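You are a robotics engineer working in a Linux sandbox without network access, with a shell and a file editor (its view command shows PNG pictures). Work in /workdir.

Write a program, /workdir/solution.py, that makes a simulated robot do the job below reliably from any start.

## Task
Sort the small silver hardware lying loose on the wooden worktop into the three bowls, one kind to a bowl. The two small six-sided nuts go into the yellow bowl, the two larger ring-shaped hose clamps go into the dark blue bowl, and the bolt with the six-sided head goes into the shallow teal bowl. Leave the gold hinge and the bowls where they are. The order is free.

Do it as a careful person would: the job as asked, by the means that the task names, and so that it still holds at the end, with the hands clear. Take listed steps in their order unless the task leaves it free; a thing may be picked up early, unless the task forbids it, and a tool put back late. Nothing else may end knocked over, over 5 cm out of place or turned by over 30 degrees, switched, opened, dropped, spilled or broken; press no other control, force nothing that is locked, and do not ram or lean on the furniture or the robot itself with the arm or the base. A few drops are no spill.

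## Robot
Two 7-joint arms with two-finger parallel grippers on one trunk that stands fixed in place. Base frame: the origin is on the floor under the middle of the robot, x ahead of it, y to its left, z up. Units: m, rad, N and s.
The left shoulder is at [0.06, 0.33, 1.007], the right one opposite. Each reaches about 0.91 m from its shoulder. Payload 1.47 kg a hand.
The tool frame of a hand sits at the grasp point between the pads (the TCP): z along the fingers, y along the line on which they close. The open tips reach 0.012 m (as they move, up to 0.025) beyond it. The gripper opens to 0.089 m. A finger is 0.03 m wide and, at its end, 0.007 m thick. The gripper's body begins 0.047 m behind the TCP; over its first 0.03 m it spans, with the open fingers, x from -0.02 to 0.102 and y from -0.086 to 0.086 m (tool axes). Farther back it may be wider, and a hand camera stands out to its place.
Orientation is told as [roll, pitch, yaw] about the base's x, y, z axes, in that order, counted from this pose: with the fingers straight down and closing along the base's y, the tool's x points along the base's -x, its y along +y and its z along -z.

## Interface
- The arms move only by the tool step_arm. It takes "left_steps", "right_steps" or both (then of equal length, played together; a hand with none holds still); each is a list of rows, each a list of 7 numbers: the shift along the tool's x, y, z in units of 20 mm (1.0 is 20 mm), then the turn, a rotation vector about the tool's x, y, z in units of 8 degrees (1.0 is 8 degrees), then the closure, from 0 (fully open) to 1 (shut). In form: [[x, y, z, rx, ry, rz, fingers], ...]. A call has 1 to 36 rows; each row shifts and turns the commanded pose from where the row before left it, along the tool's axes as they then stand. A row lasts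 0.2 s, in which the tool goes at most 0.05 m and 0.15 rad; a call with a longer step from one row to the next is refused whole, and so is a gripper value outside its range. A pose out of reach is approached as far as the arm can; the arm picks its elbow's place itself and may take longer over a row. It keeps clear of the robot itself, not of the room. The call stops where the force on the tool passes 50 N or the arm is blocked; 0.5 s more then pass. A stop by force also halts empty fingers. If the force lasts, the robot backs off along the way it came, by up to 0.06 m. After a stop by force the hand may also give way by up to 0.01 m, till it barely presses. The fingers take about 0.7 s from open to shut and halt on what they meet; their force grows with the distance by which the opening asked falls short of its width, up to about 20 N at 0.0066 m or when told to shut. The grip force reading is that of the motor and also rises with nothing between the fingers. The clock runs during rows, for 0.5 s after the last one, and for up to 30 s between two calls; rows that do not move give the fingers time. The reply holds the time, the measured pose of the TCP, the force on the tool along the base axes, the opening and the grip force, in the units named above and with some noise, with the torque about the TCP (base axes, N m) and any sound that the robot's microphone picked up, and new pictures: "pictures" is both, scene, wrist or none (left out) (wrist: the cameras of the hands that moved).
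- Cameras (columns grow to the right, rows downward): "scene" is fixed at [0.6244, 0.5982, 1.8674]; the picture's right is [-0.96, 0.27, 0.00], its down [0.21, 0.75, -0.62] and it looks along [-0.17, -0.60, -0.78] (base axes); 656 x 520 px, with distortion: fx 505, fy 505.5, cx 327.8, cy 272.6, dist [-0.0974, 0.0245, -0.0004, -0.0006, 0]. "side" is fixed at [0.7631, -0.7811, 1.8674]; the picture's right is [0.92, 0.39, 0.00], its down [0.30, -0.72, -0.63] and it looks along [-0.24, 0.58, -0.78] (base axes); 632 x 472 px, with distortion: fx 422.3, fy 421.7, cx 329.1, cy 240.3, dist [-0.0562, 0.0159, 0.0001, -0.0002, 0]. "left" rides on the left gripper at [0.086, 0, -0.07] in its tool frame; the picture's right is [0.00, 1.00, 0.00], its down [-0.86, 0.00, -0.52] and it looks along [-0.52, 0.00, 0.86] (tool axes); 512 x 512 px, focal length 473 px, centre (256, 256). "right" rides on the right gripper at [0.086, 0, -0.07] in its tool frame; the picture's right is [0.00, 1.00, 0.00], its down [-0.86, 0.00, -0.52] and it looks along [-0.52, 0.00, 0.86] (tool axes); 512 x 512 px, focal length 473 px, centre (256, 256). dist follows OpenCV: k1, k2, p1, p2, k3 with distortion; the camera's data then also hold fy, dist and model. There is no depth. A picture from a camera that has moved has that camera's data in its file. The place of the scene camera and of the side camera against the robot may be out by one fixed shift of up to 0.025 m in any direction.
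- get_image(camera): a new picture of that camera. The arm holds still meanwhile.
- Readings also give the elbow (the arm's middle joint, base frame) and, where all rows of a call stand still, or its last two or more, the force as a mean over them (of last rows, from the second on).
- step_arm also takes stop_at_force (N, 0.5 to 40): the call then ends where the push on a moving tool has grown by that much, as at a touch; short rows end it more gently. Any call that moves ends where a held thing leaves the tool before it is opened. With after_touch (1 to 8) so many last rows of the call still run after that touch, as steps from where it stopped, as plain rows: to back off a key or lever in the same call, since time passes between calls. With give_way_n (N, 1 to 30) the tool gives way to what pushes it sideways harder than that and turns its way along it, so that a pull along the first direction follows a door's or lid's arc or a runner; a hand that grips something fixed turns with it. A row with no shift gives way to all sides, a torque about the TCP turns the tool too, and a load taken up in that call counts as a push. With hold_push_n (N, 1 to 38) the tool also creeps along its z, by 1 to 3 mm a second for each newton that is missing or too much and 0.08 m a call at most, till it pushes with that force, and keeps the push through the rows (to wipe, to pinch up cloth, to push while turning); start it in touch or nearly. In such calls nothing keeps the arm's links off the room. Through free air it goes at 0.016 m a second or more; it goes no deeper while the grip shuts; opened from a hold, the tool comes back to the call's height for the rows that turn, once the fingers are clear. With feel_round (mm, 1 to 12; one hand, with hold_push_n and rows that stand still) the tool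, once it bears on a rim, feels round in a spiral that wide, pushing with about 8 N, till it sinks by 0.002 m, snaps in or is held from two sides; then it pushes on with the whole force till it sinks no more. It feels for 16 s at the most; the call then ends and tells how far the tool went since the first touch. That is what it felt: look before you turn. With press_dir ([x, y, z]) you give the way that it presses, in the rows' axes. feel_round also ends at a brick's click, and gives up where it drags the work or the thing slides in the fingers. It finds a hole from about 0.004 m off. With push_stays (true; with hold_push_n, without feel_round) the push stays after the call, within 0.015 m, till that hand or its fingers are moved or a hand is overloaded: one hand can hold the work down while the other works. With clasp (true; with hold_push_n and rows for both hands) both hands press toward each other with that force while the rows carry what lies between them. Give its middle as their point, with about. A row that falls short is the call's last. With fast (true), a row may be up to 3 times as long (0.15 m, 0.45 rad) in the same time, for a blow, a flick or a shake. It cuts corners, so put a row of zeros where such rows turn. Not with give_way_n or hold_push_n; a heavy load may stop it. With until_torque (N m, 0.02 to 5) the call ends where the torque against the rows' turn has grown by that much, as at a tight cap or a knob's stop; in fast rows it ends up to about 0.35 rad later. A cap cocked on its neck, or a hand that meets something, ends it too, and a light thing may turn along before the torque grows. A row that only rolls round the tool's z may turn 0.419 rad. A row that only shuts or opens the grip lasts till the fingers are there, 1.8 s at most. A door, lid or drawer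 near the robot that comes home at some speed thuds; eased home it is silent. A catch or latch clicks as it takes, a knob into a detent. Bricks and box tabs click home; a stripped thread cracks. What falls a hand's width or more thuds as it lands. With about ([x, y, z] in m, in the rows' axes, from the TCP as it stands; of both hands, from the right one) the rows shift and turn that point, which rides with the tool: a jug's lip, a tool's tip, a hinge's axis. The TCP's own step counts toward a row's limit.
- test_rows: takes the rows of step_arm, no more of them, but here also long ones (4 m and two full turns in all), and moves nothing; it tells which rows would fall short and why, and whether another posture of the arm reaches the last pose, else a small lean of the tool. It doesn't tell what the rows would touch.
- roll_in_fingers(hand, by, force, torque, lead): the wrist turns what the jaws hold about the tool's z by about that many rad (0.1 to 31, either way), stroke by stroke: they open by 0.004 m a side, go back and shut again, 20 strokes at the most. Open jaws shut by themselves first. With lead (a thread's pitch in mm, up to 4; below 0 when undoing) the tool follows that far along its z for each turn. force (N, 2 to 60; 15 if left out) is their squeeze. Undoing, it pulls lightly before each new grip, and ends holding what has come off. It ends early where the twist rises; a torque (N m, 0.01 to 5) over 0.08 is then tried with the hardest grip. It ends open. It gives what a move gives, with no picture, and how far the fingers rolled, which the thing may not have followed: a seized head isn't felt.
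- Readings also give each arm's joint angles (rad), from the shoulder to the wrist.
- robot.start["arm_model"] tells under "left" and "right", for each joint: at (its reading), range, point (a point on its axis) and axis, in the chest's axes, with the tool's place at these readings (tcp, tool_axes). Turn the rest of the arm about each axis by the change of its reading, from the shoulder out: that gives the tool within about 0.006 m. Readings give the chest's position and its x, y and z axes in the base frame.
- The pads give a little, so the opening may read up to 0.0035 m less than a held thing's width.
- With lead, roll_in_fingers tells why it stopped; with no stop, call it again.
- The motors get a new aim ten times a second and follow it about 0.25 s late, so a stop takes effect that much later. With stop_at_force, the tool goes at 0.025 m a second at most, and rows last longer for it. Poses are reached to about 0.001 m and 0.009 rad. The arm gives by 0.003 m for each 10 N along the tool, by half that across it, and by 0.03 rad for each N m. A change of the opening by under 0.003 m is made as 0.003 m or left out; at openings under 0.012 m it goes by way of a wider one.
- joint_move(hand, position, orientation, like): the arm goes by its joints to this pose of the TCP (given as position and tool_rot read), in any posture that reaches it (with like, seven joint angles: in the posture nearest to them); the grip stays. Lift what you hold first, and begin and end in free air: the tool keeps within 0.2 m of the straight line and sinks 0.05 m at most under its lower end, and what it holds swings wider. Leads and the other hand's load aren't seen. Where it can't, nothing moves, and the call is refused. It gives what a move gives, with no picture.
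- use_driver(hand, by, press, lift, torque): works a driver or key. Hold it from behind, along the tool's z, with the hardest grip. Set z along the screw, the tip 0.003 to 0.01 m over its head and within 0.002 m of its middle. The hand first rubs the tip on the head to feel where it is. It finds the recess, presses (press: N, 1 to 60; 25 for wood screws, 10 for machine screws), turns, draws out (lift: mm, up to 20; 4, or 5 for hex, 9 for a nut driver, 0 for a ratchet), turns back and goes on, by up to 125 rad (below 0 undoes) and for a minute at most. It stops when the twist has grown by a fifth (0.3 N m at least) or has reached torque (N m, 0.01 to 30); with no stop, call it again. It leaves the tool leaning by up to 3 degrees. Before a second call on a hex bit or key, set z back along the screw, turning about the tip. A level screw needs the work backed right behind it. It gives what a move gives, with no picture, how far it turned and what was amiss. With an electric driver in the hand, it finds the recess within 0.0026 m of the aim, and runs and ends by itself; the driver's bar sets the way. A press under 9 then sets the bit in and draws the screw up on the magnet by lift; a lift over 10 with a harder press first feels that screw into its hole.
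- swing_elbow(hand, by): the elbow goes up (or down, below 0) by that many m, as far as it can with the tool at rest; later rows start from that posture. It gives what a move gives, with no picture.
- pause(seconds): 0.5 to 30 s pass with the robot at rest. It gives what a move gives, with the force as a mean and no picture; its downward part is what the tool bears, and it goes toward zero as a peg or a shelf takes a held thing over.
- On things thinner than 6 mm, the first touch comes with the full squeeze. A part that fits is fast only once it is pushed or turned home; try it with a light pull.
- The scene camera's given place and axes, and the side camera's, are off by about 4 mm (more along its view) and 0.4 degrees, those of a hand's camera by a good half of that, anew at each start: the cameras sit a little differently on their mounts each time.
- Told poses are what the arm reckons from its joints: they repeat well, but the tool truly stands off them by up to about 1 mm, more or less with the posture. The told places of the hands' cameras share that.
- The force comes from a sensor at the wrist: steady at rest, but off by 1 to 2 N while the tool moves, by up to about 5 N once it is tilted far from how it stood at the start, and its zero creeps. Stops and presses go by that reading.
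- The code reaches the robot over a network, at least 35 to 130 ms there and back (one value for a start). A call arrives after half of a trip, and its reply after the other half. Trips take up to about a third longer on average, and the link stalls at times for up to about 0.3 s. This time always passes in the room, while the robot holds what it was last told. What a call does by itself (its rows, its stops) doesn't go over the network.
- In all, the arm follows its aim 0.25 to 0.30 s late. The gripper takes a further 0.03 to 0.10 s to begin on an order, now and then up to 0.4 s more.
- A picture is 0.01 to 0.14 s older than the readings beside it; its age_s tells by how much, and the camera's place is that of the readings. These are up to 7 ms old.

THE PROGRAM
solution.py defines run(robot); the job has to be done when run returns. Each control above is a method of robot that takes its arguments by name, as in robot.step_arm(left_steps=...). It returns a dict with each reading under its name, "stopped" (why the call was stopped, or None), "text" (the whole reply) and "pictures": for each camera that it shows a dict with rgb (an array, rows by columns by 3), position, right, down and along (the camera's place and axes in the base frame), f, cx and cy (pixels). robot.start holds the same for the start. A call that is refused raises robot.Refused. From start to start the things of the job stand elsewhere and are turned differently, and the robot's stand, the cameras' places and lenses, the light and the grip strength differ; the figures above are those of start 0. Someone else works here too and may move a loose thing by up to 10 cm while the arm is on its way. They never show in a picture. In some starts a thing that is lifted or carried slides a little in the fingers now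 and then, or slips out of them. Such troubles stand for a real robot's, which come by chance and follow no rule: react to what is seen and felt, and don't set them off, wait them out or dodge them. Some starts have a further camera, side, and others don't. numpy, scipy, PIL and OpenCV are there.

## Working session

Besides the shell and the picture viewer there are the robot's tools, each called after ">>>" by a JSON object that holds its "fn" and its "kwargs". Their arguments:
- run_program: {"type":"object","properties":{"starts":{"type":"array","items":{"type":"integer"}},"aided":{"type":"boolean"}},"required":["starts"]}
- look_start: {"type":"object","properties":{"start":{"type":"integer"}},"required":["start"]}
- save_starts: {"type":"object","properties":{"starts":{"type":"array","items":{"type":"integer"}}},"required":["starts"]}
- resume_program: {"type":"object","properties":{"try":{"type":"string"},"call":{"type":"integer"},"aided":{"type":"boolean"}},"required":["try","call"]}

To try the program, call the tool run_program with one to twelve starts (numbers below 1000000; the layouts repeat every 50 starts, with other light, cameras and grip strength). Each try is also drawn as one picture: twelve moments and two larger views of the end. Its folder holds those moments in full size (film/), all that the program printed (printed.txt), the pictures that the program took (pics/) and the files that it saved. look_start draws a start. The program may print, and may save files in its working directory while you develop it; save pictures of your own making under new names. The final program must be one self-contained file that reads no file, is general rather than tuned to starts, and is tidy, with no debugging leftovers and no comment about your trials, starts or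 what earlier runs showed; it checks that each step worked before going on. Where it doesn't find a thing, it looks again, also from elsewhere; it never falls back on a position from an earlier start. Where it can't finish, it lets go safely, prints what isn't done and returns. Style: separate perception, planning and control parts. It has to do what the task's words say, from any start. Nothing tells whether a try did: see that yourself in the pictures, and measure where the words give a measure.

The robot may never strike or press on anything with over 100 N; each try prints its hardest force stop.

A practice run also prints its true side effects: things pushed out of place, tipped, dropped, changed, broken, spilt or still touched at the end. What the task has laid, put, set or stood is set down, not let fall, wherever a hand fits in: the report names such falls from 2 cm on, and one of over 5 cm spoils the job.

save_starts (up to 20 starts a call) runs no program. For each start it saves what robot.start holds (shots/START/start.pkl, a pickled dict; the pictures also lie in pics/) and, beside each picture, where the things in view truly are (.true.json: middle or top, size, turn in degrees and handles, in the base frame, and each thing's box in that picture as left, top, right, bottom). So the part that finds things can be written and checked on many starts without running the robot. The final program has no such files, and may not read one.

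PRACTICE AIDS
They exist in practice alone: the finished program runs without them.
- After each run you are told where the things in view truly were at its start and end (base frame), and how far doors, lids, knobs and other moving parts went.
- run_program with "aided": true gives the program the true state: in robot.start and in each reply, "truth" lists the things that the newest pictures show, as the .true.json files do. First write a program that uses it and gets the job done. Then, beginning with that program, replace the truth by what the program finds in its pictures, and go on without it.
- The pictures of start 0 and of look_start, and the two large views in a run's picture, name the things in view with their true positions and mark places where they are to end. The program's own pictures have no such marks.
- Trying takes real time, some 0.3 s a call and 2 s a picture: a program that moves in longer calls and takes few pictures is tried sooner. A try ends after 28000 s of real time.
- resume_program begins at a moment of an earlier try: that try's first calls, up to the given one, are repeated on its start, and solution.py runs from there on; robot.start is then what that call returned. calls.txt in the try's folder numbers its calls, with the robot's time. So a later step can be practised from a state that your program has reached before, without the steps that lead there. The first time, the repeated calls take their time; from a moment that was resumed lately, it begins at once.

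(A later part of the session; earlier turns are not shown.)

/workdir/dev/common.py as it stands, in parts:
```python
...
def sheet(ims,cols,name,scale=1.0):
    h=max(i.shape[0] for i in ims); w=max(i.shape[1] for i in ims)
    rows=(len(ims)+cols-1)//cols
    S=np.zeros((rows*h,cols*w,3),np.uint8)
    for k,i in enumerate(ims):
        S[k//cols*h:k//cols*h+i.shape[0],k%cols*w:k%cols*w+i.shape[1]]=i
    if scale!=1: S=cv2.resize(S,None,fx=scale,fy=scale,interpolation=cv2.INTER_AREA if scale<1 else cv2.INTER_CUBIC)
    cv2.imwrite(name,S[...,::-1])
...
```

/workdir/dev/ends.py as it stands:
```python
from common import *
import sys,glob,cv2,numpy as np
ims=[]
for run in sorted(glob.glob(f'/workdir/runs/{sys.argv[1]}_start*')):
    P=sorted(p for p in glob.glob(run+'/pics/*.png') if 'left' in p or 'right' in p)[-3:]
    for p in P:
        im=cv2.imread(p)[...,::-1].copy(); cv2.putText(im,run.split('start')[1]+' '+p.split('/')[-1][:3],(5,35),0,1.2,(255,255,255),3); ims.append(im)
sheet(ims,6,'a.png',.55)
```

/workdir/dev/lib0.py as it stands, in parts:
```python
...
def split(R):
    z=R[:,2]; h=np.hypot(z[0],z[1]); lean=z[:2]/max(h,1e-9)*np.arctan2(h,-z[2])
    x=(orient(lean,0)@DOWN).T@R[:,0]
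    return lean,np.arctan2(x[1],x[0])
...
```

View /workdir/dev/a.png

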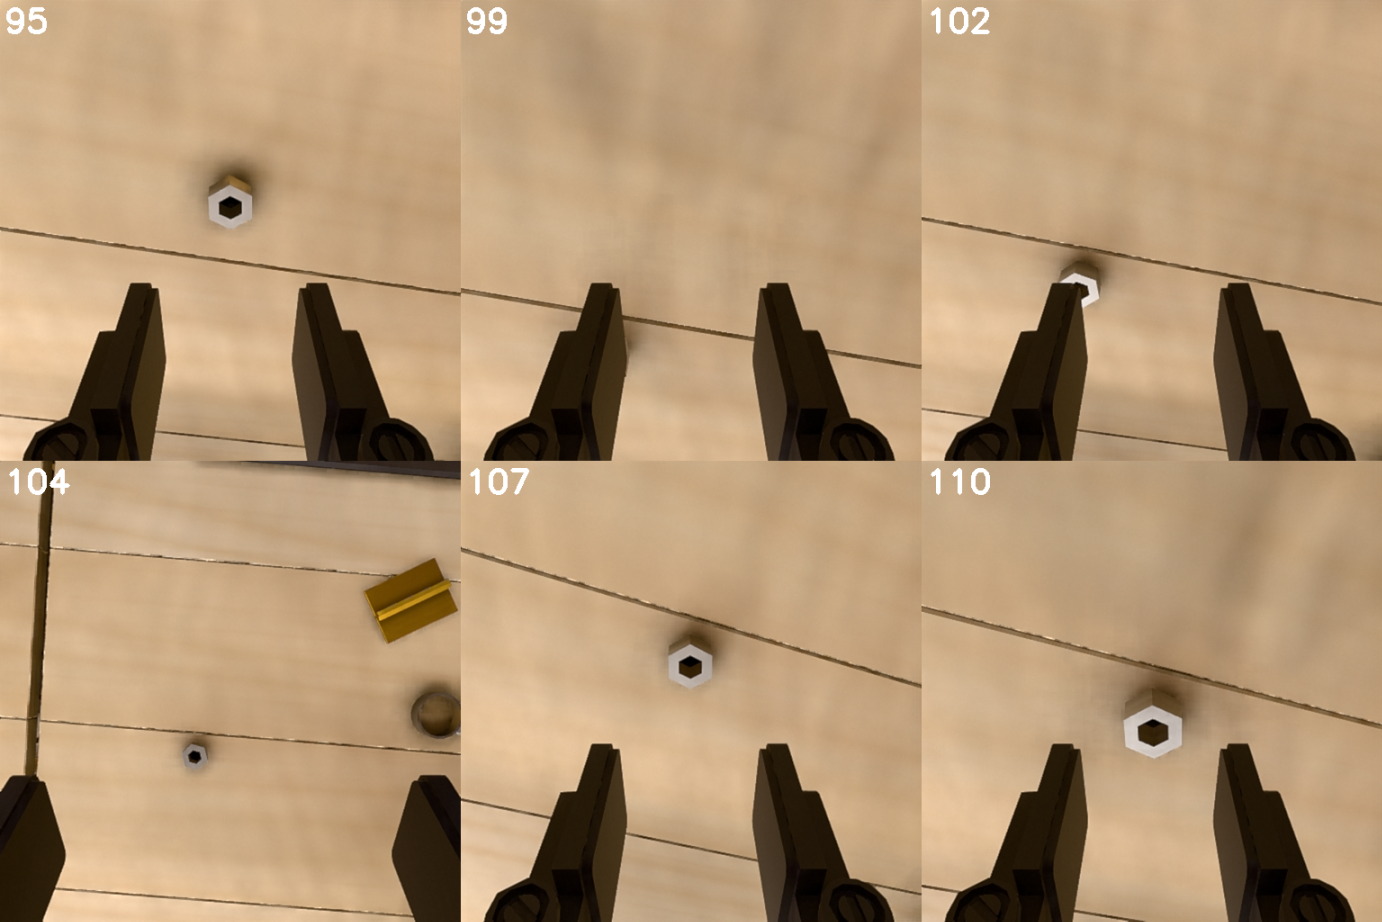

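>>> {"fn": "run_program", "kwargs": {"starts": [30,31,32,33,34,35,36,37,38,39]}}

```text
start 30: the program ran to its end; ended at 326 s after 167 calls; force stops 0; side effects: none; picture: runs/018_start30/film.png
truly, at the start (base frame, m): hex nut middle [0.455, 0.425, 0.945], turned 152.0 degrees; dog bowl middle [0.53, 0.162, 0.975], turned 0.0 degrees; hex nut middle [0.442, -0.308, 0.945], turned -68.0 degrees; hose clamp middle [0.549, 0.455, 0.946], turned -77.0 degrees; dog bowl middle [0.469, -0.082, 0.975], turned 16.0 degrees; hose clamp middle [0.808, -0.169, 0.946], turned -144.0 degrees; hex bolt middle [0.893, -0.331, 0.949], turned 61.0 degrees; water pan middle [0.76, 0.052, 0.968], turned -90.0 degrees
truly, at the end (base frame, m): hex nut middle [0.563, 0.151, 0.949], turned 130.0 degrees; dog bowl middle [0.53, 0.162, 0.975], turned 0.0 degrees; hex nut middle [0.506, 0.135, 0.949], turned -44.0 degrees; hose clamp middle [0.496, -0.108, 0.95], turned 135.0 degrees; dog bowl middle [0.469, -0.082, 0.975], turned 16.0 degrees; hose clamp middle [0.435, -0.072, 0.95], turned 161.0 degrees; hex bolt middle [0.763, 0.056, 0.953], turned 117.0 degrees; water pan middle [0.76, 0.052, 0.968], turned -90.0 degrees; line spool middle [0.71, -0.49, 0.951], turned -90.0 degrees
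Mishap: the part slipped out of the right hand.
Done: all parts lie in their bowls.

start 31: the program ran to its end; ended at 301 s after 154 calls; force stops 0; side effects: none; picture: runs/018_start31/film.png
truly, at the start (base frame, m): hex nut middle [0.632, 0.51, 0.945], turned 113.0 degrees; dog bowl middle [0.576, 0.138, 0.975], turned -179.0 degrees; hex nut middle [0.639, -0.431, 0.945], turned -74.0 degrees; hose clamp middle [0.564, 0.332, 0.946], turned 21.0 degrees; dog bowl middle [0.562, -0.13, 0.975], turned -99.0 degrees; hose clamp middle [0.923, -0.359, 0.946], turned 175.0 degrees; hex bolt middle [0.695, -0.292, 0.949], turned 39.0 degrees; water pan middle [0.86, 0.026, 0.968], turned -90.0 degrees
truly, at the end (base frame, m): hex nut middle [0.607, 0.13, 0.949], turned 70.0 degrees; dog bowl middle [0.576, 0.138, 0.975], turned -179.0 degrees; hex nut middle [0.554, 0.114, 0.949], turned -48.0 degrees; hose clamp middle [0.588, -0.156, 0.95], turned -43.0 degrees; dog bowl middle [0.562, -0.13, 0.975], turned -99.0 degrees; hose clamp middle [0.574, -0.091, 0.95], turned -103.0 degrees; hex bolt middle [0.855, 0.022, 0.953], turned 24.0 degrees; water pan middle [0.86, 0.026, 0.968], turned -90.0 degrees
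Mishap: the nut is not where it was.
Done: all parts lie in their bowls.

start 32: the program ran to its end; ended at 290 s after 146 calls; force stops 0; side effects: none; picture: runs/018_start32/film.png
truly, at the start (base frame, m): hex nut middle [0.591, 0.425, 0.945], turned 103.0 degrees; dog bowl middle [0.612, 0.13, 0.975], turned 0.0 degrees; hex nut middle [0.683, -0.409, 0.945], turned 22.0 degrees; hose clamp middle [0.916, 0.184, 0.946], turned 142.0 degrees; dog bowl middle [0.612, -0.09, 0.975], turned -90.0 degrees; hose clamp middle [0.617, -0.395, 0.946], turned 98.0 degrees; hex bolt middle [0.878, -0.261, 0.949], turned -2.0 degrees; water pan middle [0.842, 0.02, 0.968], turned -90.0 degrees
truly, at the end (base frame, m): hex nut middle [0.646, 0.122, 0.949], turned 70.0 degrees; dog bowl middle [0.612, 0.13, 0.975], turned 0.0 degrees; hex nut middle [0.597, 0.116, 0.949], turned 70.0 degrees; hose clamp middle [0.641, -0.084, 0.95], turned -164.0 degrees; dog bowl middle [0.612, -0.09, 0.975], turned -90.0 degrees; hose clamp middle [0.586, -0.116, 0.95], turned -135.0 degrees; hex bolt middle [0.846, 0.023, 0.953], turned 26.0 degrees; water pan middle [0.842, 0.02, 0.968], turned -90.0 degrees
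truly, parts that move: right kennel door bolt slides from 0 (shut) to 32 (open) mm: 0 at the start, 0 to 0 on the way, 0 at the end
Done: all parts lie in their bowls.

start 33: the program ran to its end; ended at 294 s after 155 calls; force stops 0; side effects: none; picture: runs/018_start33/film.png
truly, at the start (base frame, m): hex nut middle [0.646, 0.324, 0.945], turned -54.0 degrees; dog bowl middle [0.492, 0.038, 0.975], turned 0.0 degrees; hex nut middle [0.669, -0.527, 0.945], turned -60.0 degrees; hose clamp middle [0.663, 0.26, 0.946], turned 97.0 degrees; dog bowl middle [0.53, -0.214, 0.975], turned -90.0 degrees; hose clamp middle [0.579, -0.501, 0.946], turned 149.0 degrees; hex bolt middle [0.934, -0.463, 0.949], turned 17.0 degrees; water pan middle [0.76, -0.104, 0.968], turned -90.0 degrees
truly, at the end (base frame, m): hex nut middle [0.464, 0.048, 0.949], turned 18.0 degrees; dog bowl middle [0.492, 0.038, 0.975], turned 0.0 degrees; hex nut middle [0.516, 0.065, 0.949], turned 11.0 degrees; hose clamp middle [0.507, -0.193, 0.95], turned 130.0 degrees; dog bowl middle [0.53, -0.214, 0.975], turned -90.0 degrees; hose clamp middle [0.562, -0.206, 0.95], turned -167.0 degrees; hex bolt middle [0.769, -0.101, 0.953], turned 21.0 degrees; water pan middle [0.76, -0.104, 0.968], turned -90.0 degrees
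Done: all parts lie in their bowls.

start 34: the program ran to its end; ended at 300 s after 158 calls; force stops 0; side effects: none; picture: runs/018_start34/film.png
truly, at the start (base frame, m): hex nut middle [0.657, 0.27, 0.945], turned 124.0 degrees; dog bowl middle [0.513, 0.13, 0.975], turned 175.0 degrees; hex nut middle [0.459, -0.466, 0.945], turned 112.0 degrees; hose clamp middle [0.527, 0.323, 0.946], turned -116.0 degrees; dog bowl middle [0.508, -0.164, 0.975], turned 96.0 degrees; hose clamp middle [0.575, -0.491, 0.946], turned 24.0 degrees; hex bolt middle [0.676, -0.369, 0.949], turned 76.0 degrees; water pan middle [0.76, -0.095, 0.968], turned -90.0 degrees
truly, at the end (base frame, m): hex nut middle [0.482, 0.139, 0.949], turned 126.0 degrees; dog bowl middle [0.513, 0.13, 0.975], turned 175.0 degrees; hex nut middle [0.538, 0.153, 0.949], turned -164.0 degrees; hose clamp middle [0.484, -0.139, 0.95], turned 132.0 degrees; dog bowl middle [0.508, -0.164, 0.975], turned 96.0 degrees; hose clamp middle [0.54, -0.154, 0.95], turned 20.0 degrees; hex bolt middle [0.762, -0.088, 0.953], turned 19.0 degrees; water pan middle [0.76, -0.096, 0.968], turned -90.0 degrees
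Mishap: the clamp is not where it was.
Done: all parts lie in their bowls.

start 35: the program ran to its end; ended at 289 s after 146 calls; force stops 0; side effects: none; picture: runs/018_start35/film.png
truly, at the start (base frame, m): hex nut middle [0.68, 0.475, 0.945], turned 114.0 degrees; dog bowl middle [0.586, 0.215, 0.975], turned -91.0 degrees; hex nut middle [0.757, -0.392, 0.945], turned -142.0 degrees; hose clamp middle [0.81, 0.398, 0.946], turned 172.0 degrees; dog bowl middle [0.601, -0.156, 0.975], turned -85.0 degrees; hose clamp middle [0.654, -0.429, 0.946], turned 174.0 degrees; hex bolt middle [0.848, -0.418, 0.949], turned -71.0 degrees; water pan middle [0.86, 0.032, 0.968], turned -90.0 degrees
truly, at the end (base frame, m): hex nut middle [0.618, 0.206, 0.949], turned 78.0 degrees; dog bowl middle [0.586, 0.215, 0.975], turned -91.0 degrees; hex nut middle [0.568, 0.192, 0.949], turned -104.0 degrees; hose clamp middle [0.62, -0.177, 0.95], turned 137.0 degrees; dog bowl middle [0.601, -0.156, 0.975], turned -85.0 degrees; hose clamp middle [0.568, -0.146, 0.95], turned 177.0 degrees; hex bolt middle [0.828, 0.019, 0.953], turned -65.0 degrees; water pan middle [0.86, 0.032, 0.968], turned -90.0 degrees
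Done: all parts lie in their bowls.

start 36: the program ran to its end; ended at 329 s after 159 calls; force stops 0; side effects: none; picture: runs/018_start36/film.png
truly, at the start (base frame, m): hex nut middle [0.556, 0.373, 0.945], turned 157.0 degrees; dog bowl middle [0.492, 0.183, 0.975], turned 19.0 degrees; hex nut middle [0.671, -0.199, 0.945], turned 103.0 degrees; hose clamp middle [0.752, 0.225, 0.946], turned 36.0 degrees; dog bowl middle [0.53, -0.054, 0.975], turned -90.0 degrees; hose clamp middle [0.8, -0.144, 0.946], turned -33.0 degrees; hex bolt middle [0.89, -0.317, 0.949], turned 107.0 degrees; water pan middle [0.76, 0.056, 0.968], turned -90.0 degrees
truly, at the end (base frame, m): hex nut middle [0.522, 0.177, 0.949], turned 133.0 degrees; dog bowl middle [0.492, 0.183, 0.975], turned 19.0 degrees; hex nut middle [0.47, 0.164, 0.949], turned 141.0 degrees; hose clamp middle [0.547, -0.07, 0.95], turned 50.0 degrees; dog bowl middle [0.53, -0.054, 0.975], turned -90.0 degrees; hose clamp middle [0.504, -0.031, 0.95], turned -107.0 degrees; hex bolt middle [0.755, 0.061, 0.953], turned 118.0 degrees; water pan middle [0.76, 0.056, 0.968], turned -90.0 degrees
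Done: all parts lie in their bowls.

start 37: the program ran to its end; ended at 285 s after 154 calls; force stops 0; side effects: none; picture: runs/018_start37/film.png
truly, at the start (base frame, m): hex nut middle [0.712, 0.394, 0.945], turned 58.0 degrees; dog bowl middle [0.608, 0.13, 0.975], turned 0.0 degrees; hex nut middle [0.613, -0.323, 0.945], turned -66.0 degrees; hose clamp middle [0.618, 0.299, 0.946], turned 77.0 degrees; dog bowl middle [0.608, -0.09, 0.975], turned -90.0 degrees; hose clamp middle [0.686, -0.355, 0.946], turned 52.0 degrees; hex bolt middle [0.927, -0.254, 0.949], turned -36.0 degrees; water pan middle [0.838, 0.02, 0.968], turned -90.0 degrees
truly, at the end (base frame, m): hex nut middle [0.642, 0.122, 0.949], turned 10.0 degrees; dog bowl middle [0.608, 0.13, 0.975], turned 0.0 degrees; hex nut middle [0.588, 0.107, 0.949], turned -50.0 degrees; hose clamp middle [0.641, -0.098, 0.95], turned -13.0 degrees; dog bowl middle [0.608, -0.09, 0.975], turned -90.0 degrees; hose clamp middle [0.577, -0.097, 0.95], turned 24.0 degrees; hex bolt middle [0.843, 0.021, 0.953], turned 14.0 degrees; water pan middle [0.838, 0.02, 0.968], turned -90.0 degrees
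Done: all parts lie in their bowls.

start 38: the program ran to its end; ended at 312 s after 151 calls; force stops 0; side effects: none; picture: runs/018_start38/film.png
truly, at the start (base frame, m): hex nut middle [0.657, 0.415, 0.945], turned -92.0 degrees; dog bowl middle [0.512, 0.204, 0.975], turned -90.0 degrees; hex nut middle [0.657, -0.327, 0.945], turned -63.0 degrees; hose clamp middle [0.506, 0.355, 0.946], turned 49.0 degrees; dog bowl middle [0.572, -0.171, 0.975], turned -1.0 degrees; hose clamp middle [0.874, -0.302, 0.946], turned -29.0 degrees; hex bolt middle [0.874, -0.246, 0.949], turned -38.0 degrees; water pan middle [0.76, 0.096, 0.968], turned -90.0 degrees
truly, at the end (base frame, m): hex nut middle [0.482, 0.211, 0.949], turned -106.0 degrees; dog bowl middle [0.512, 0.204, 0.975], turned -90.0 degrees; hex nut middle [0.536, 0.222, 0.949], turned 19.0 degrees; hose clamp middle [0.6, -0.195, 0.95], turned -45.0 degrees; dog bowl middle [0.572, -0.171, 0.975], turned -1.0 degrees; hose clamp middle [0.582, -0.137, 0.95], turned 71.0 degrees; hex bolt middle [0.768, 0.096, 0.953], turned 30.0 degrees; water pan middle [0.76, 0.096, 0.968], turned -90.0 degrees; line spool middle [0.71, -0.49, 0.951], turned -90.0 degrees
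Done: all parts lie in their bowls.

start 39: the program ran to its end; ended at 290 s after 153 calls; force stops 0; side effects: none; picture: runs/018_start39/film.png
truly, at the start (base frame, m): hex nut middle [0.688, 0.153, 0.945], turned 42.0 degrees; dog bowl middle [0.481, 0.046, 0.975], turned 75.0 degrees; hex nut middle [0.745, -0.447, 0.945], turned 73.0 degrees; hose clamp middle [0.686, 0.22, 0.946], turned 16.0 degrees; dog bowl middle [0.468, -0.239, 0.975], turned -168.0 degrees; hose clamp middle [0.819, -0.362, 0.946], turned -59.0 degrees; hex bolt middle [0.806, -0.566, 0.949], turned -77.0 degrees; water pan middle [0.76, -0.094, 0.968], turned -90.0 degrees; sanding block middle [0.75, 0.47, 0.955], turned 0.0 degrees
truly, at the end (base frame, m): hex nut middle [0.452, 0.055, 0.949], turned 77.0 degrees; dog bowl middle [0.481, 0.046, 0.975], turned 75.0 degrees; hex nut middle [0.505, 0.07, 0.949], turned 132.0 degrees; hose clamp middle [0.484, -0.257, 0.95], turned -54.0 degrees; dog bowl middle [0.468, -0.239, 0.975], turned -168.0 degrees; hose clamp middle [0.425, -0.252, 0.95], turned -79.0 degrees; hex bolt middle [0.764, -0.099, 0.953], turned -70.0 degrees; water pan middle [0.76, -0.094, 0.968], turned -90.0 degrees
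Done: all parts lie in their bowls.
```

```bash
cd /workdir/dev; python ends.py 018
```

```text
(no output)
```

View /workdir/dev/a.png

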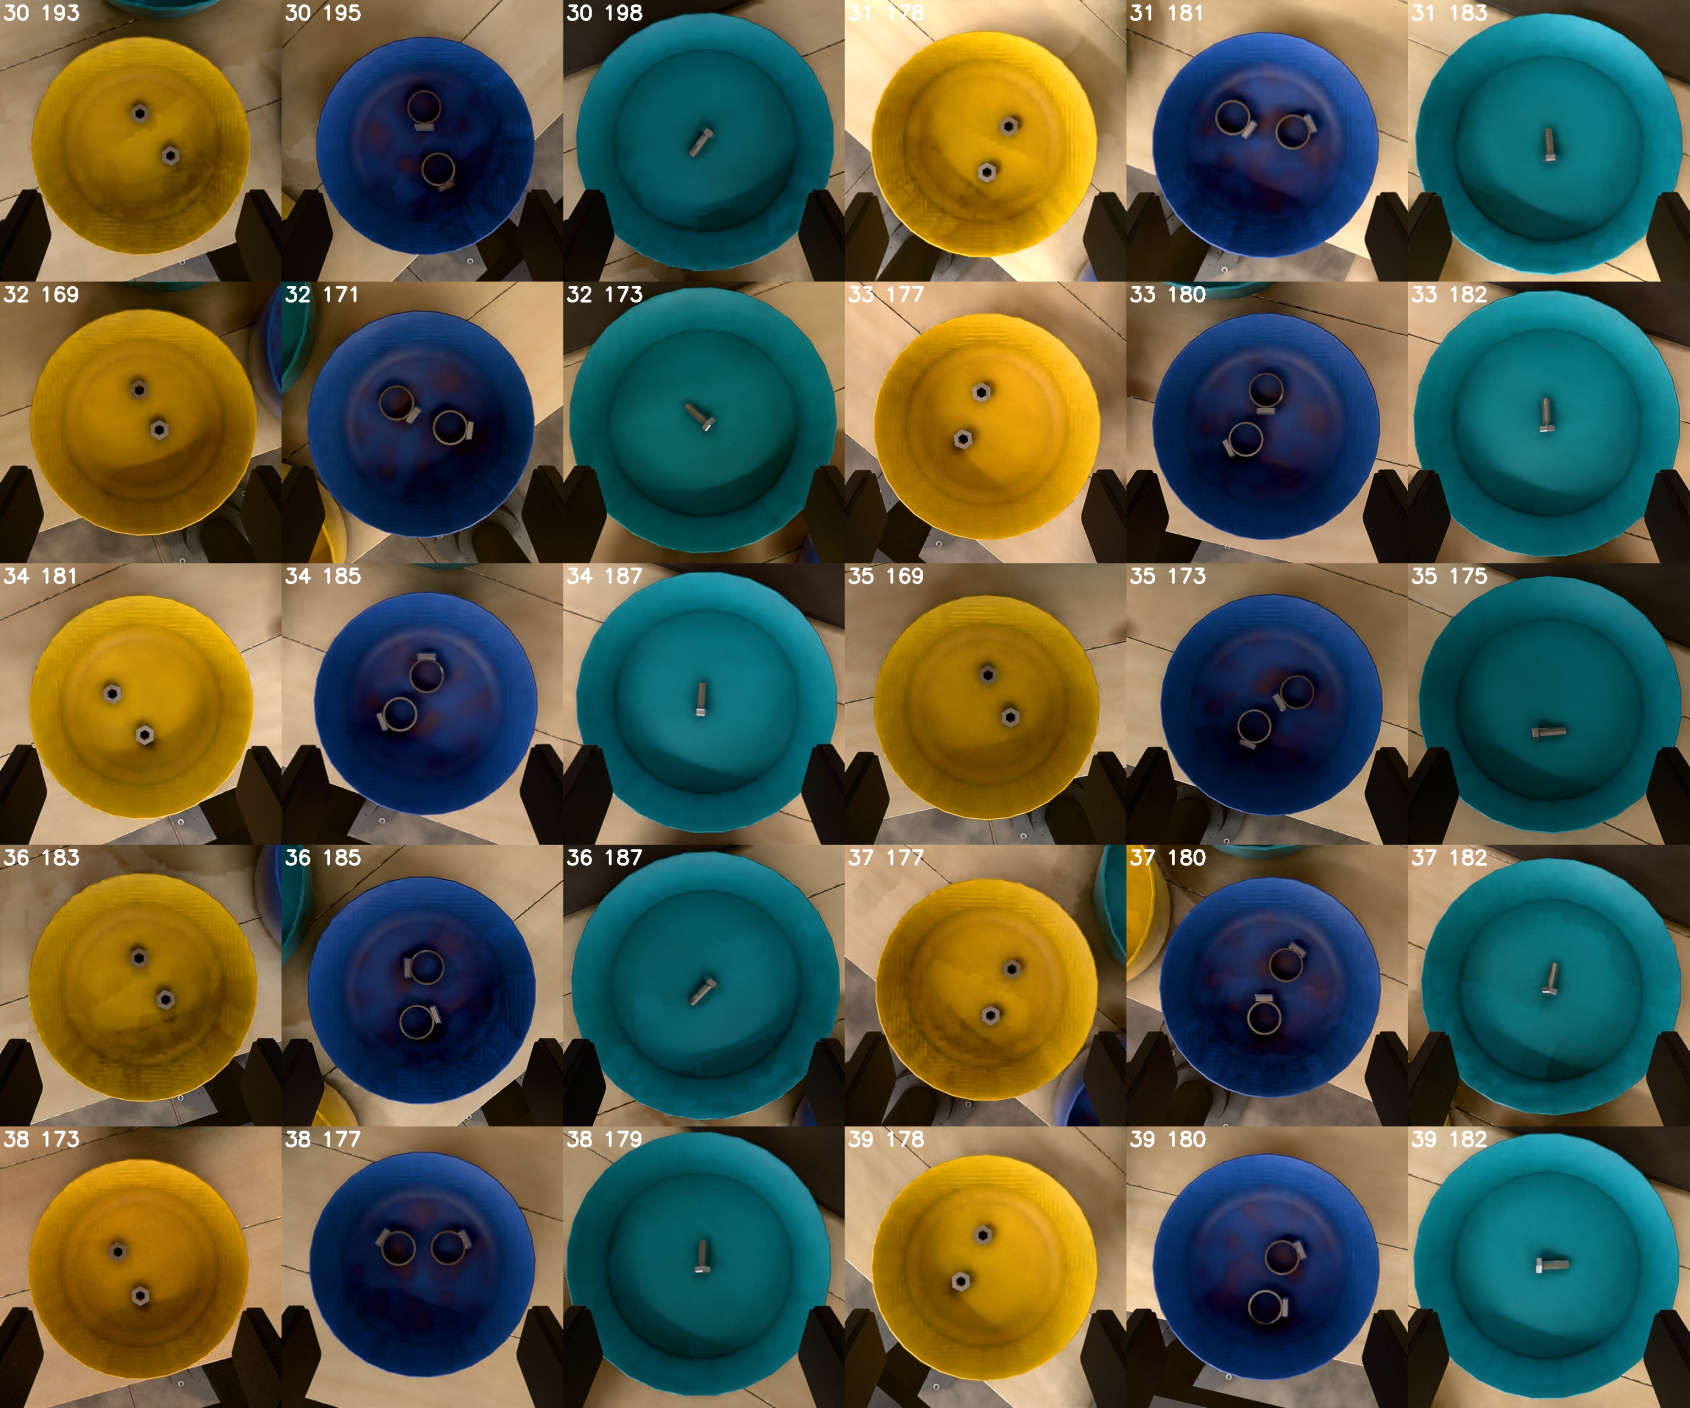

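>>> {"fn": "run_program", "kwargs": {"starts": [40,41,42,43,44,45,46,47,48,49]}}

```text
start 40: the program ran to its end; ended at 290 s after 153 calls; force stops 0; side effects: none; picture: runs/019_start40/film.png
truly, at the start (base frame, m): hex nut middle [0.657, 0.081, 0.945], turned -99.0 degrees; dog bowl middle [0.481, 0.029, 0.975], turned 110.0 degrees; hex nut middle [0.453, -0.349, 0.945], turned 114.0 degrees; hose clamp middle [0.55, 0.338, 0.946], turned -119.0 degrees; dog bowl middle [0.53, -0.216, 0.975], turned -90.0 degrees; hose clamp middle [0.537, -0.353, 0.946], turned 15.0 degrees; hex bolt middle [0.645, -0.382, 0.949], turned -89.0 degrees; water pan middle [0.76, -0.106, 0.968], turned -90.0 degrees
truly, at the end (base frame, m): hex nut middle [0.458, 0.007, 0.949], turned -109.0 degrees; dog bowl middle [0.481, 0.029, 0.975], turned 110.0 degrees; hex nut middle [0.503, 0.052, 0.949], turned -109.0 degrees; hose clamp middle [0.555, -0.243, 0.95], turned 131.0 degrees; dog bowl middle [0.53, -0.216, 0.975], turned -90.0 degrees; hose clamp middle [0.498, -0.224, 0.95], turned 103.0 degrees; hex bolt middle [0.767, -0.106, 0.953], turned 22.0 degrees; water pan middle [0.76, -0.106, 0.968], turned -90.0 degrees
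Done: all parts lie in their bowls.

start 41: the program ran to its end; ended at 300 s after 150 calls; force stops 0; side effects: none; picture: runs/019_start41/film.png
truly, at the start (base frame, m): hex nut middle [0.579, 0.375, 0.945], turned -17.0 degrees; dog bowl middle [0.578, 0.192, 0.975], turned 172.0 degrees; hex nut middle [0.608, -0.413, 0.945], turned 103.0 degrees; hose clamp middle [0.843, 0.419, 0.946], turned -15.0 degrees; dog bowl middle [0.578, -0.169, 0.975], turned 16.0 degrees; hose clamp middle [0.687, -0.382, 0.946], turned -46.0 degrees; hex bolt middle [0.856, -0.344, 0.949], turned 136.0 degrees; water pan middle [0.86, 0.057, 0.968], turned -90.0 degrees
truly, at the end (base frame, m): hex nut middle [0.548, 0.201, 0.949], turned -45.0 degrees; dog bowl middle [0.578, 0.192, 0.975], turned 172.0 degrees; hex nut middle [0.601, 0.212, 0.949], turned 136.0 degrees; hose clamp middle [0.57, -0.201, 0.95], turned -98.0 degrees; dog bowl middle [0.578, -0.169, 0.975], turned 16.0 degrees; hose clamp middle [0.612, -0.159, 0.95], turned 17.0 degrees; hex bolt middle [0.814, 0.043, 0.953], turned -152.0 degrees; water pan middle [0.86, 0.057, 0.968], turned -90.0 degrees
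Done: all parts lie in their bowls.

start 42: the program ran to its end; ended at 284 s after 146 calls; force stops 0; side effects: none; picture: runs/019_start42/film.png
truly, at the start (base frame, m): hex nut middle [0.653, 0.158, 0.945], turned -133.0 degrees; dog bowl middle [0.454, 0.081, 0.975], turned 1.0 degrees; hex nut middle [0.737, -0.263, 0.945], turned -19.0 degrees; hose clamp middle [0.748, 0.267, 0.946], turned -179.0 degrees; dog bowl middle [0.475, -0.237, 0.975], turned 172.0 degrees; hose clamp middle [0.774, -0.472, 0.946], turned -89.0 degrees; hex bolt middle [0.773, -0.557, 0.949], turned -108.0 degrees; water pan middle [0.76, -0.077, 0.968], turned -90.0 degrees
truly, at the end (base frame, m): hex nut middle [0.478, 0.058, 0.949], turned -123.0 degrees; dog bowl middle [0.454, 0.081, 0.975], turned 1.0 degrees; hex nut middle [0.432, 0.057, 0.949], turned -44.0 degrees; hose clamp middle [0.483, -0.266, 0.95], turned 102.0 degrees; dog bowl middle [0.475, -0.237, 0.975], turned 172.0 degrees; hose clamp middle [0.486, -0.204, 0.95], turned -22.0 degrees; hex bolt middle [0.765, -0.083, 0.953], turned -1.0 degrees; water pan middle [0.76, -0.077, 0.968], turned -90.0 degrees
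Done: all parts lie in their bowls.

start 43: the program ran to its end; ended at 280 s after 146 calls; force stops 0; side effects: none; picture: runs/019_start43/film.png
truly, at the start (base frame, m): hex nut middle [0.521, 0.186, 0.945], turned -4.0 degrees; dog bowl middle [0.463, 0.021, 0.975], turned 86.0 degrees; hex nut middle [0.569, -0.43, 0.945], turned 11.0 degrees; hose clamp middle [0.772, 0.28, 0.946], turned 150.0 degrees; dog bowl middle [0.497, -0.282, 0.975], turned -82.0 degrees; hose clamp middle [0.565, -0.521, 0.946], turned -31.0 degrees; hex bolt middle [0.743, -0.416, 0.949], turned 81.0 degrees; water pan middle [0.76, -0.143, 0.968], turned -90.0 degrees
truly, at the end (base frame, m): hex nut middle [0.44, -0.001, 0.949], turned 11.0 degrees; dog bowl middle [0.463, 0.021, 0.975], turned 86.0 degrees; hex nut middle [0.487, 0.046, 0.949], turned 71.0 degrees; hose clamp middle [0.481, -0.265, 0.95], turned 126.0 degrees; dog bowl middle [0.497, -0.282, 0.975], turned -82.0 degrees; hose clamp middle [0.529, -0.291, 0.95], turned -19.0 degrees; hex bolt middle [0.755, -0.137, 0.953], turned 106.0 degrees; water pan middle [0.76, -0.143, 0.968], turned -90.0 degrees
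Done: all parts lie in their bowls.

start 44: the program ran to its end; ended at 292 s after 155 calls; force stops 0; side effects: none; picture: runs/019_start44/film.png
truly, at the start (base frame, m): hex nut middle [0.651, 0.297, 0.945], turned 11.0 degrees; dog bowl middle [0.489, -0.065, 0.975], turned 72.0 degrees; hex nut middle [0.441, -0.667, 0.945], turned 94.0 degrees; hose clamp middle [0.506, 0.133, 0.946], turned 127.0 degrees; dog bowl middle [0.497, -0.354, 0.975], turned -176.0 degrees; hose clamp middle [0.773, -0.391, 0.946], turned 73.0 degrees; hex bolt middle [0.686, -0.42, 0.949], turned 15.0 degrees; water pan middle [0.76, -0.22, 0.968], turned -90.0 degrees
truly, at the end (base frame, m): hex nut middle [0.466, -0.043, 0.949], turned -13.0 degrees; dog bowl middle [0.489, -0.065, 0.975], turned 72.0 degrees; hex nut middle [0.512, -0.042, 0.949], turned -177.0 degrees; hose clamp middle [0.518, -0.361, 0.95], turned -4.0 degrees; dog bowl middle [0.497, -0.354, 0.975], turned -176.0 degrees; hose clamp middle [0.461, -0.346, 0.95], turned 178.0 degrees; hex bolt middle [0.763, -0.221, 0.953], turned 9.0 degrees; water pan middle [0.76, -0.22, 0.968], turned -90.0 degrees
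Done: all parts lie in their bowls.

start 45: the program ran to its end; ended at 291 s after 153 calls; force stops 0; side effects: none; picture: runs/019_start45/film.png
truly, at the start (base frame, m): hex nut middle [0.581, 0.358, 0.945], turned 66.0 degrees; dog bowl middle [0.483, 0.178, 0.975], turned -177.0 degrees; hex nut middle [0.505, -0.237, 0.945], turned 106.0 degrees; hose clamp middle [0.755, 0.382, 0.946], turned -108.0 degrees; dog bowl middle [0.488, -0.084, 0.975], turned 20.0 degrees; hose clamp middle [0.647, -0.467, 0.946], turned -85.0 degrees; hex bolt middle [0.579, -0.27, 0.949], turned -152.0 degrees; water pan middle [0.76, 0.023, 0.968], turned -90.0 degrees
truly, at the end (base frame, m): hex nut middle [0.515, 0.171, 0.949], turned 71.0 degrees; dog bowl middle [0.483, 0.178, 0.975], turned -177.0 degrees; hex nut middle [0.463, 0.154, 0.949], turned -100.0 degrees; hose clamp middle [0.457, -0.05, 0.95], turned 137.0 degrees; dog bowl middle [0.488, -0.084, 0.975], turned 20.0 degrees; hose clamp middle [0.502, -0.08, 0.95], turned 30.0 degrees; hex bolt middle [0.753, 0.016, 0.953], turned -153.0 degrees; water pan middle [0.76, 0.023, 0.968], turned -90.0 degrees
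Done: all parts lie in their bowls.

start 46: the program ran to its end; ended at 301 s after 154 calls; force stops 0; side effects: none; picture: runs/019_start46/film.png
truly, at the start (base frame, m): hex nut middle [0.595, 0.513, 0.945], turned 169.0 degrees; dog bowl middle [0.483, 0.229, 0.975], turned 150.0 degrees; hex nut middle [0.726, -0.245, 0.945], turned -156.0 degrees; hose clamp middle [0.789, 0.43, 0.946], turned 104.0 degrees; dog bowl middle [0.543, -0.22, 0.975], turned -97.0 degrees; hose clamp middle [0.727, -0.329, 0.946], turned 171.0 degrees; hex bolt middle [0.861, -0.302, 0.949], turned 30.0 degrees; water pan middle [0.76, 0.03, 0.968], turned -90.0 degrees
truly, at the end (base frame, m): hex nut middle [0.452, 0.236, 0.949], turned 136.0 degrees; dog bowl middle [0.483, 0.229, 0.975], turned 150.0 degrees; hex nut middle [0.505, 0.251, 0.949], turned -98.0 degrees; hose clamp middle [0.537, -0.255, 0.95], turned -13.0 degrees; dog bowl middle [0.543, -0.22, 0.975], turned -97.0 degrees; hose clamp middle [0.576, -0.214, 0.95], turned -168.0 degrees; hex bolt middle [0.764, 0.032, 0.953], turned 28.0 degrees; water pan middle [0.76, 0.03, 0.968], turned -90.0 degrees; line spool middle [0.71, -0.49, 0.951], turned -90.0 degrees
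Done: all parts lie in their bowls.

start 47: the program ran to its end; ended at 286 s after 153 calls; force stops 0; side effects: none; picture: runs/019_start47/film.png
truly, at the start (base frame, m): hex nut middle [0.699, 0.214, 0.945], turned -28.0 degrees; dog bowl middle [0.494, 0.023, 0.975], turned -93.0 degrees; hex nut middle [0.582, -0.449, 0.945], turned -84.0 degrees; hose clamp middle [0.708, 0.128, 0.946], turned 77.0 degrees; dog bowl middle [0.53, -0.238, 0.975], turned -90.0 degrees; hose clamp middle [0.629, -0.565, 0.946], turned 2.0 degrees; hex bolt middle [0.612, -0.377, 0.949], turned -123.0 degrees; water pan middle [0.76, -0.128, 0.968], turned -90.0 degrees
truly, at the end (base frame, m): hex nut middle [0.464, 0.031, 0.949], turned -44.0 degrees; dog bowl middle [0.494, 0.023, 0.975], turned -93.0 degrees; hex nut middle [0.518, 0.048, 0.949], turned -51.0 degrees; hose clamp middle [0.493, -0.247, 0.95], turned 11.0 degrees; dog bowl middle [0.53, -0.238, 0.975], turned -90.0 degrees; hose clamp middle [0.564, -0.229, 0.95], turned 12.0 degrees; hex bolt middle [0.759, -0.133, 0.953], turned -75.0 degrees; water pan middle [0.76, -0.128, 0.968], turned -90.0 degrees
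Done: all parts lie in their bowls.

start 48: the program ran to its end; ended at 271 s after 146 calls; force stops 0; side effects: none; picture: runs/019_start48/film.png
truly, at the start (base frame, m): hex nut middle [0.635, 0.3, 0.945], turned -87.0 degrees; dog bowl middle [0.53, -0.008, 0.975], turned 0.0 degrees; hex nut middle [0.428, -0.461, 0.945], turned -179.0 degrees; hose clamp middle [0.607, 0.136, 0.946], turned -131.0 degrees; dog bowl middle [0.53, -0.228, 0.975], turned -90.0 degrees; hose clamp middle [0.828, -0.381, 0.946], turned 36.0 degrees; hex bolt middle [0.675, -0.302, 0.949], turned 118.0 degrees; water pan middle [0.76, -0.118, 0.968], turned -90.0 degrees
truly, at the end (base frame, m): hex nut middle [0.5, 0.0, 0.949], turned -104.0 degrees; dog bowl middle [0.53, -0.008, 0.975], turned 0.0 degrees; hex nut middle [0.554, 0.015, 0.949], turned -115.0 degrees; hose clamp middle [0.558, -0.253, 0.95], turned 130.0 degrees; dog bowl middle [0.53, -0.228, 0.975], turned -90.0 degrees; hose clamp middle [0.496, -0.217, 0.95], turned -9.0 degrees; hex bolt middle [0.754, -0.12, 0.953], turned -162.0 degrees; water pan middle [0.76, -0.118, 0.968], turned -90.0 degrees
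Done: all parts lie in their bowls.

start 49: the program ran to its end; ended at 318 s after 160 calls; force stops 0; side effects: none; picture: runs/019_start49/film.png
truly, at the start (base frame, m): hex nut middle [0.593, 0.179, 0.945], turned -12.0 degrees; dog bowl middle [0.459, 0.165, 0.975], turned -6.0 degrees; hex nut middle [0.711, -0.218, 0.945], turned -18.0 degrees; hose clamp middle [0.624, 0.238, 0.946], turned -119.0 degrees; dog bowl middle [0.505, -0.11, 0.975], turned 166.0 degrees; hose clamp middle [0.846, -0.188, 0.946], turned 105.0 degrees; hex bolt middle [0.933, -0.325, 0.949], turned 28.0 degrees; water pan middle [0.76, 0.032, 0.968], turned -90.0 degrees
truly, at the end (base frame, m): hex nut middle [0.428, 0.172, 0.949], turned -53.0 degrees; dog bowl middle [0.459, 0.165, 0.975], turned -6.0 degrees; hex nut middle [0.482, 0.185, 0.949], turned 21.0 degrees; hose clamp middle [0.531, -0.134, 0.95], turned -45.0 degrees; dog bowl middle [0.505, -0.11, 0.975], turned 166.0 degrees; hose clamp middle [0.513, -0.078, 0.95], turned 171.0 degrees; hex bolt middle [0.767, 0.034, 0.953], turned 26.0 degrees; water pan middle [0.76, 0.032, 0.968], turned -90.0 degrees
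Mishap: the part slipped out of the left hand.
Done: all parts lie in their bowls.
```

```bash
cd /workdir/dev; python ends.py 019; mv a.png b.png; python - <<'E'
from common import *
import glob,cv2
ims=[]
for run in ('018_start31','018_start34'):
    P=sorted(p for p in glob.glob(f'/workdir/runs/{run}/pics/*.png') if 'left' in p or 'right' in p)[20:-3]
    for p in P:
        im=cv2.imread(p)[...,::-1].copy(); cv2.putText(im,run[-2:]+' '+p.split('/')[-1][:3],(5,45),0,1.6,(255,255,255),4); ims.append(im)
sheet(ims,10,'a.png',.33)
E
md5sum ../solution.py sol.py ../runs/019_start49/solution.py; cat ../runs/01[789]_*/printed.txt | sort | uniq -c
```

```text
195e8d5ffa014a4c5fb207ab0265a9f5  ../solution.py
195e8d5ffa014a4c5fb207ab0265a9f5  sol.py
195e8d5ffa014a4c5fb207ab0265a9f5  ../runs/019_start49/solution.py
     30 Done: all parts lie in their bowls.
      1 Mishap: the clamp is not where it was.
      2 Mishap: the nut is not where it was.
      3 Mishap: the part slipped out of the left hand.
      3 Mishap: the part slipped out of the right hand.
```

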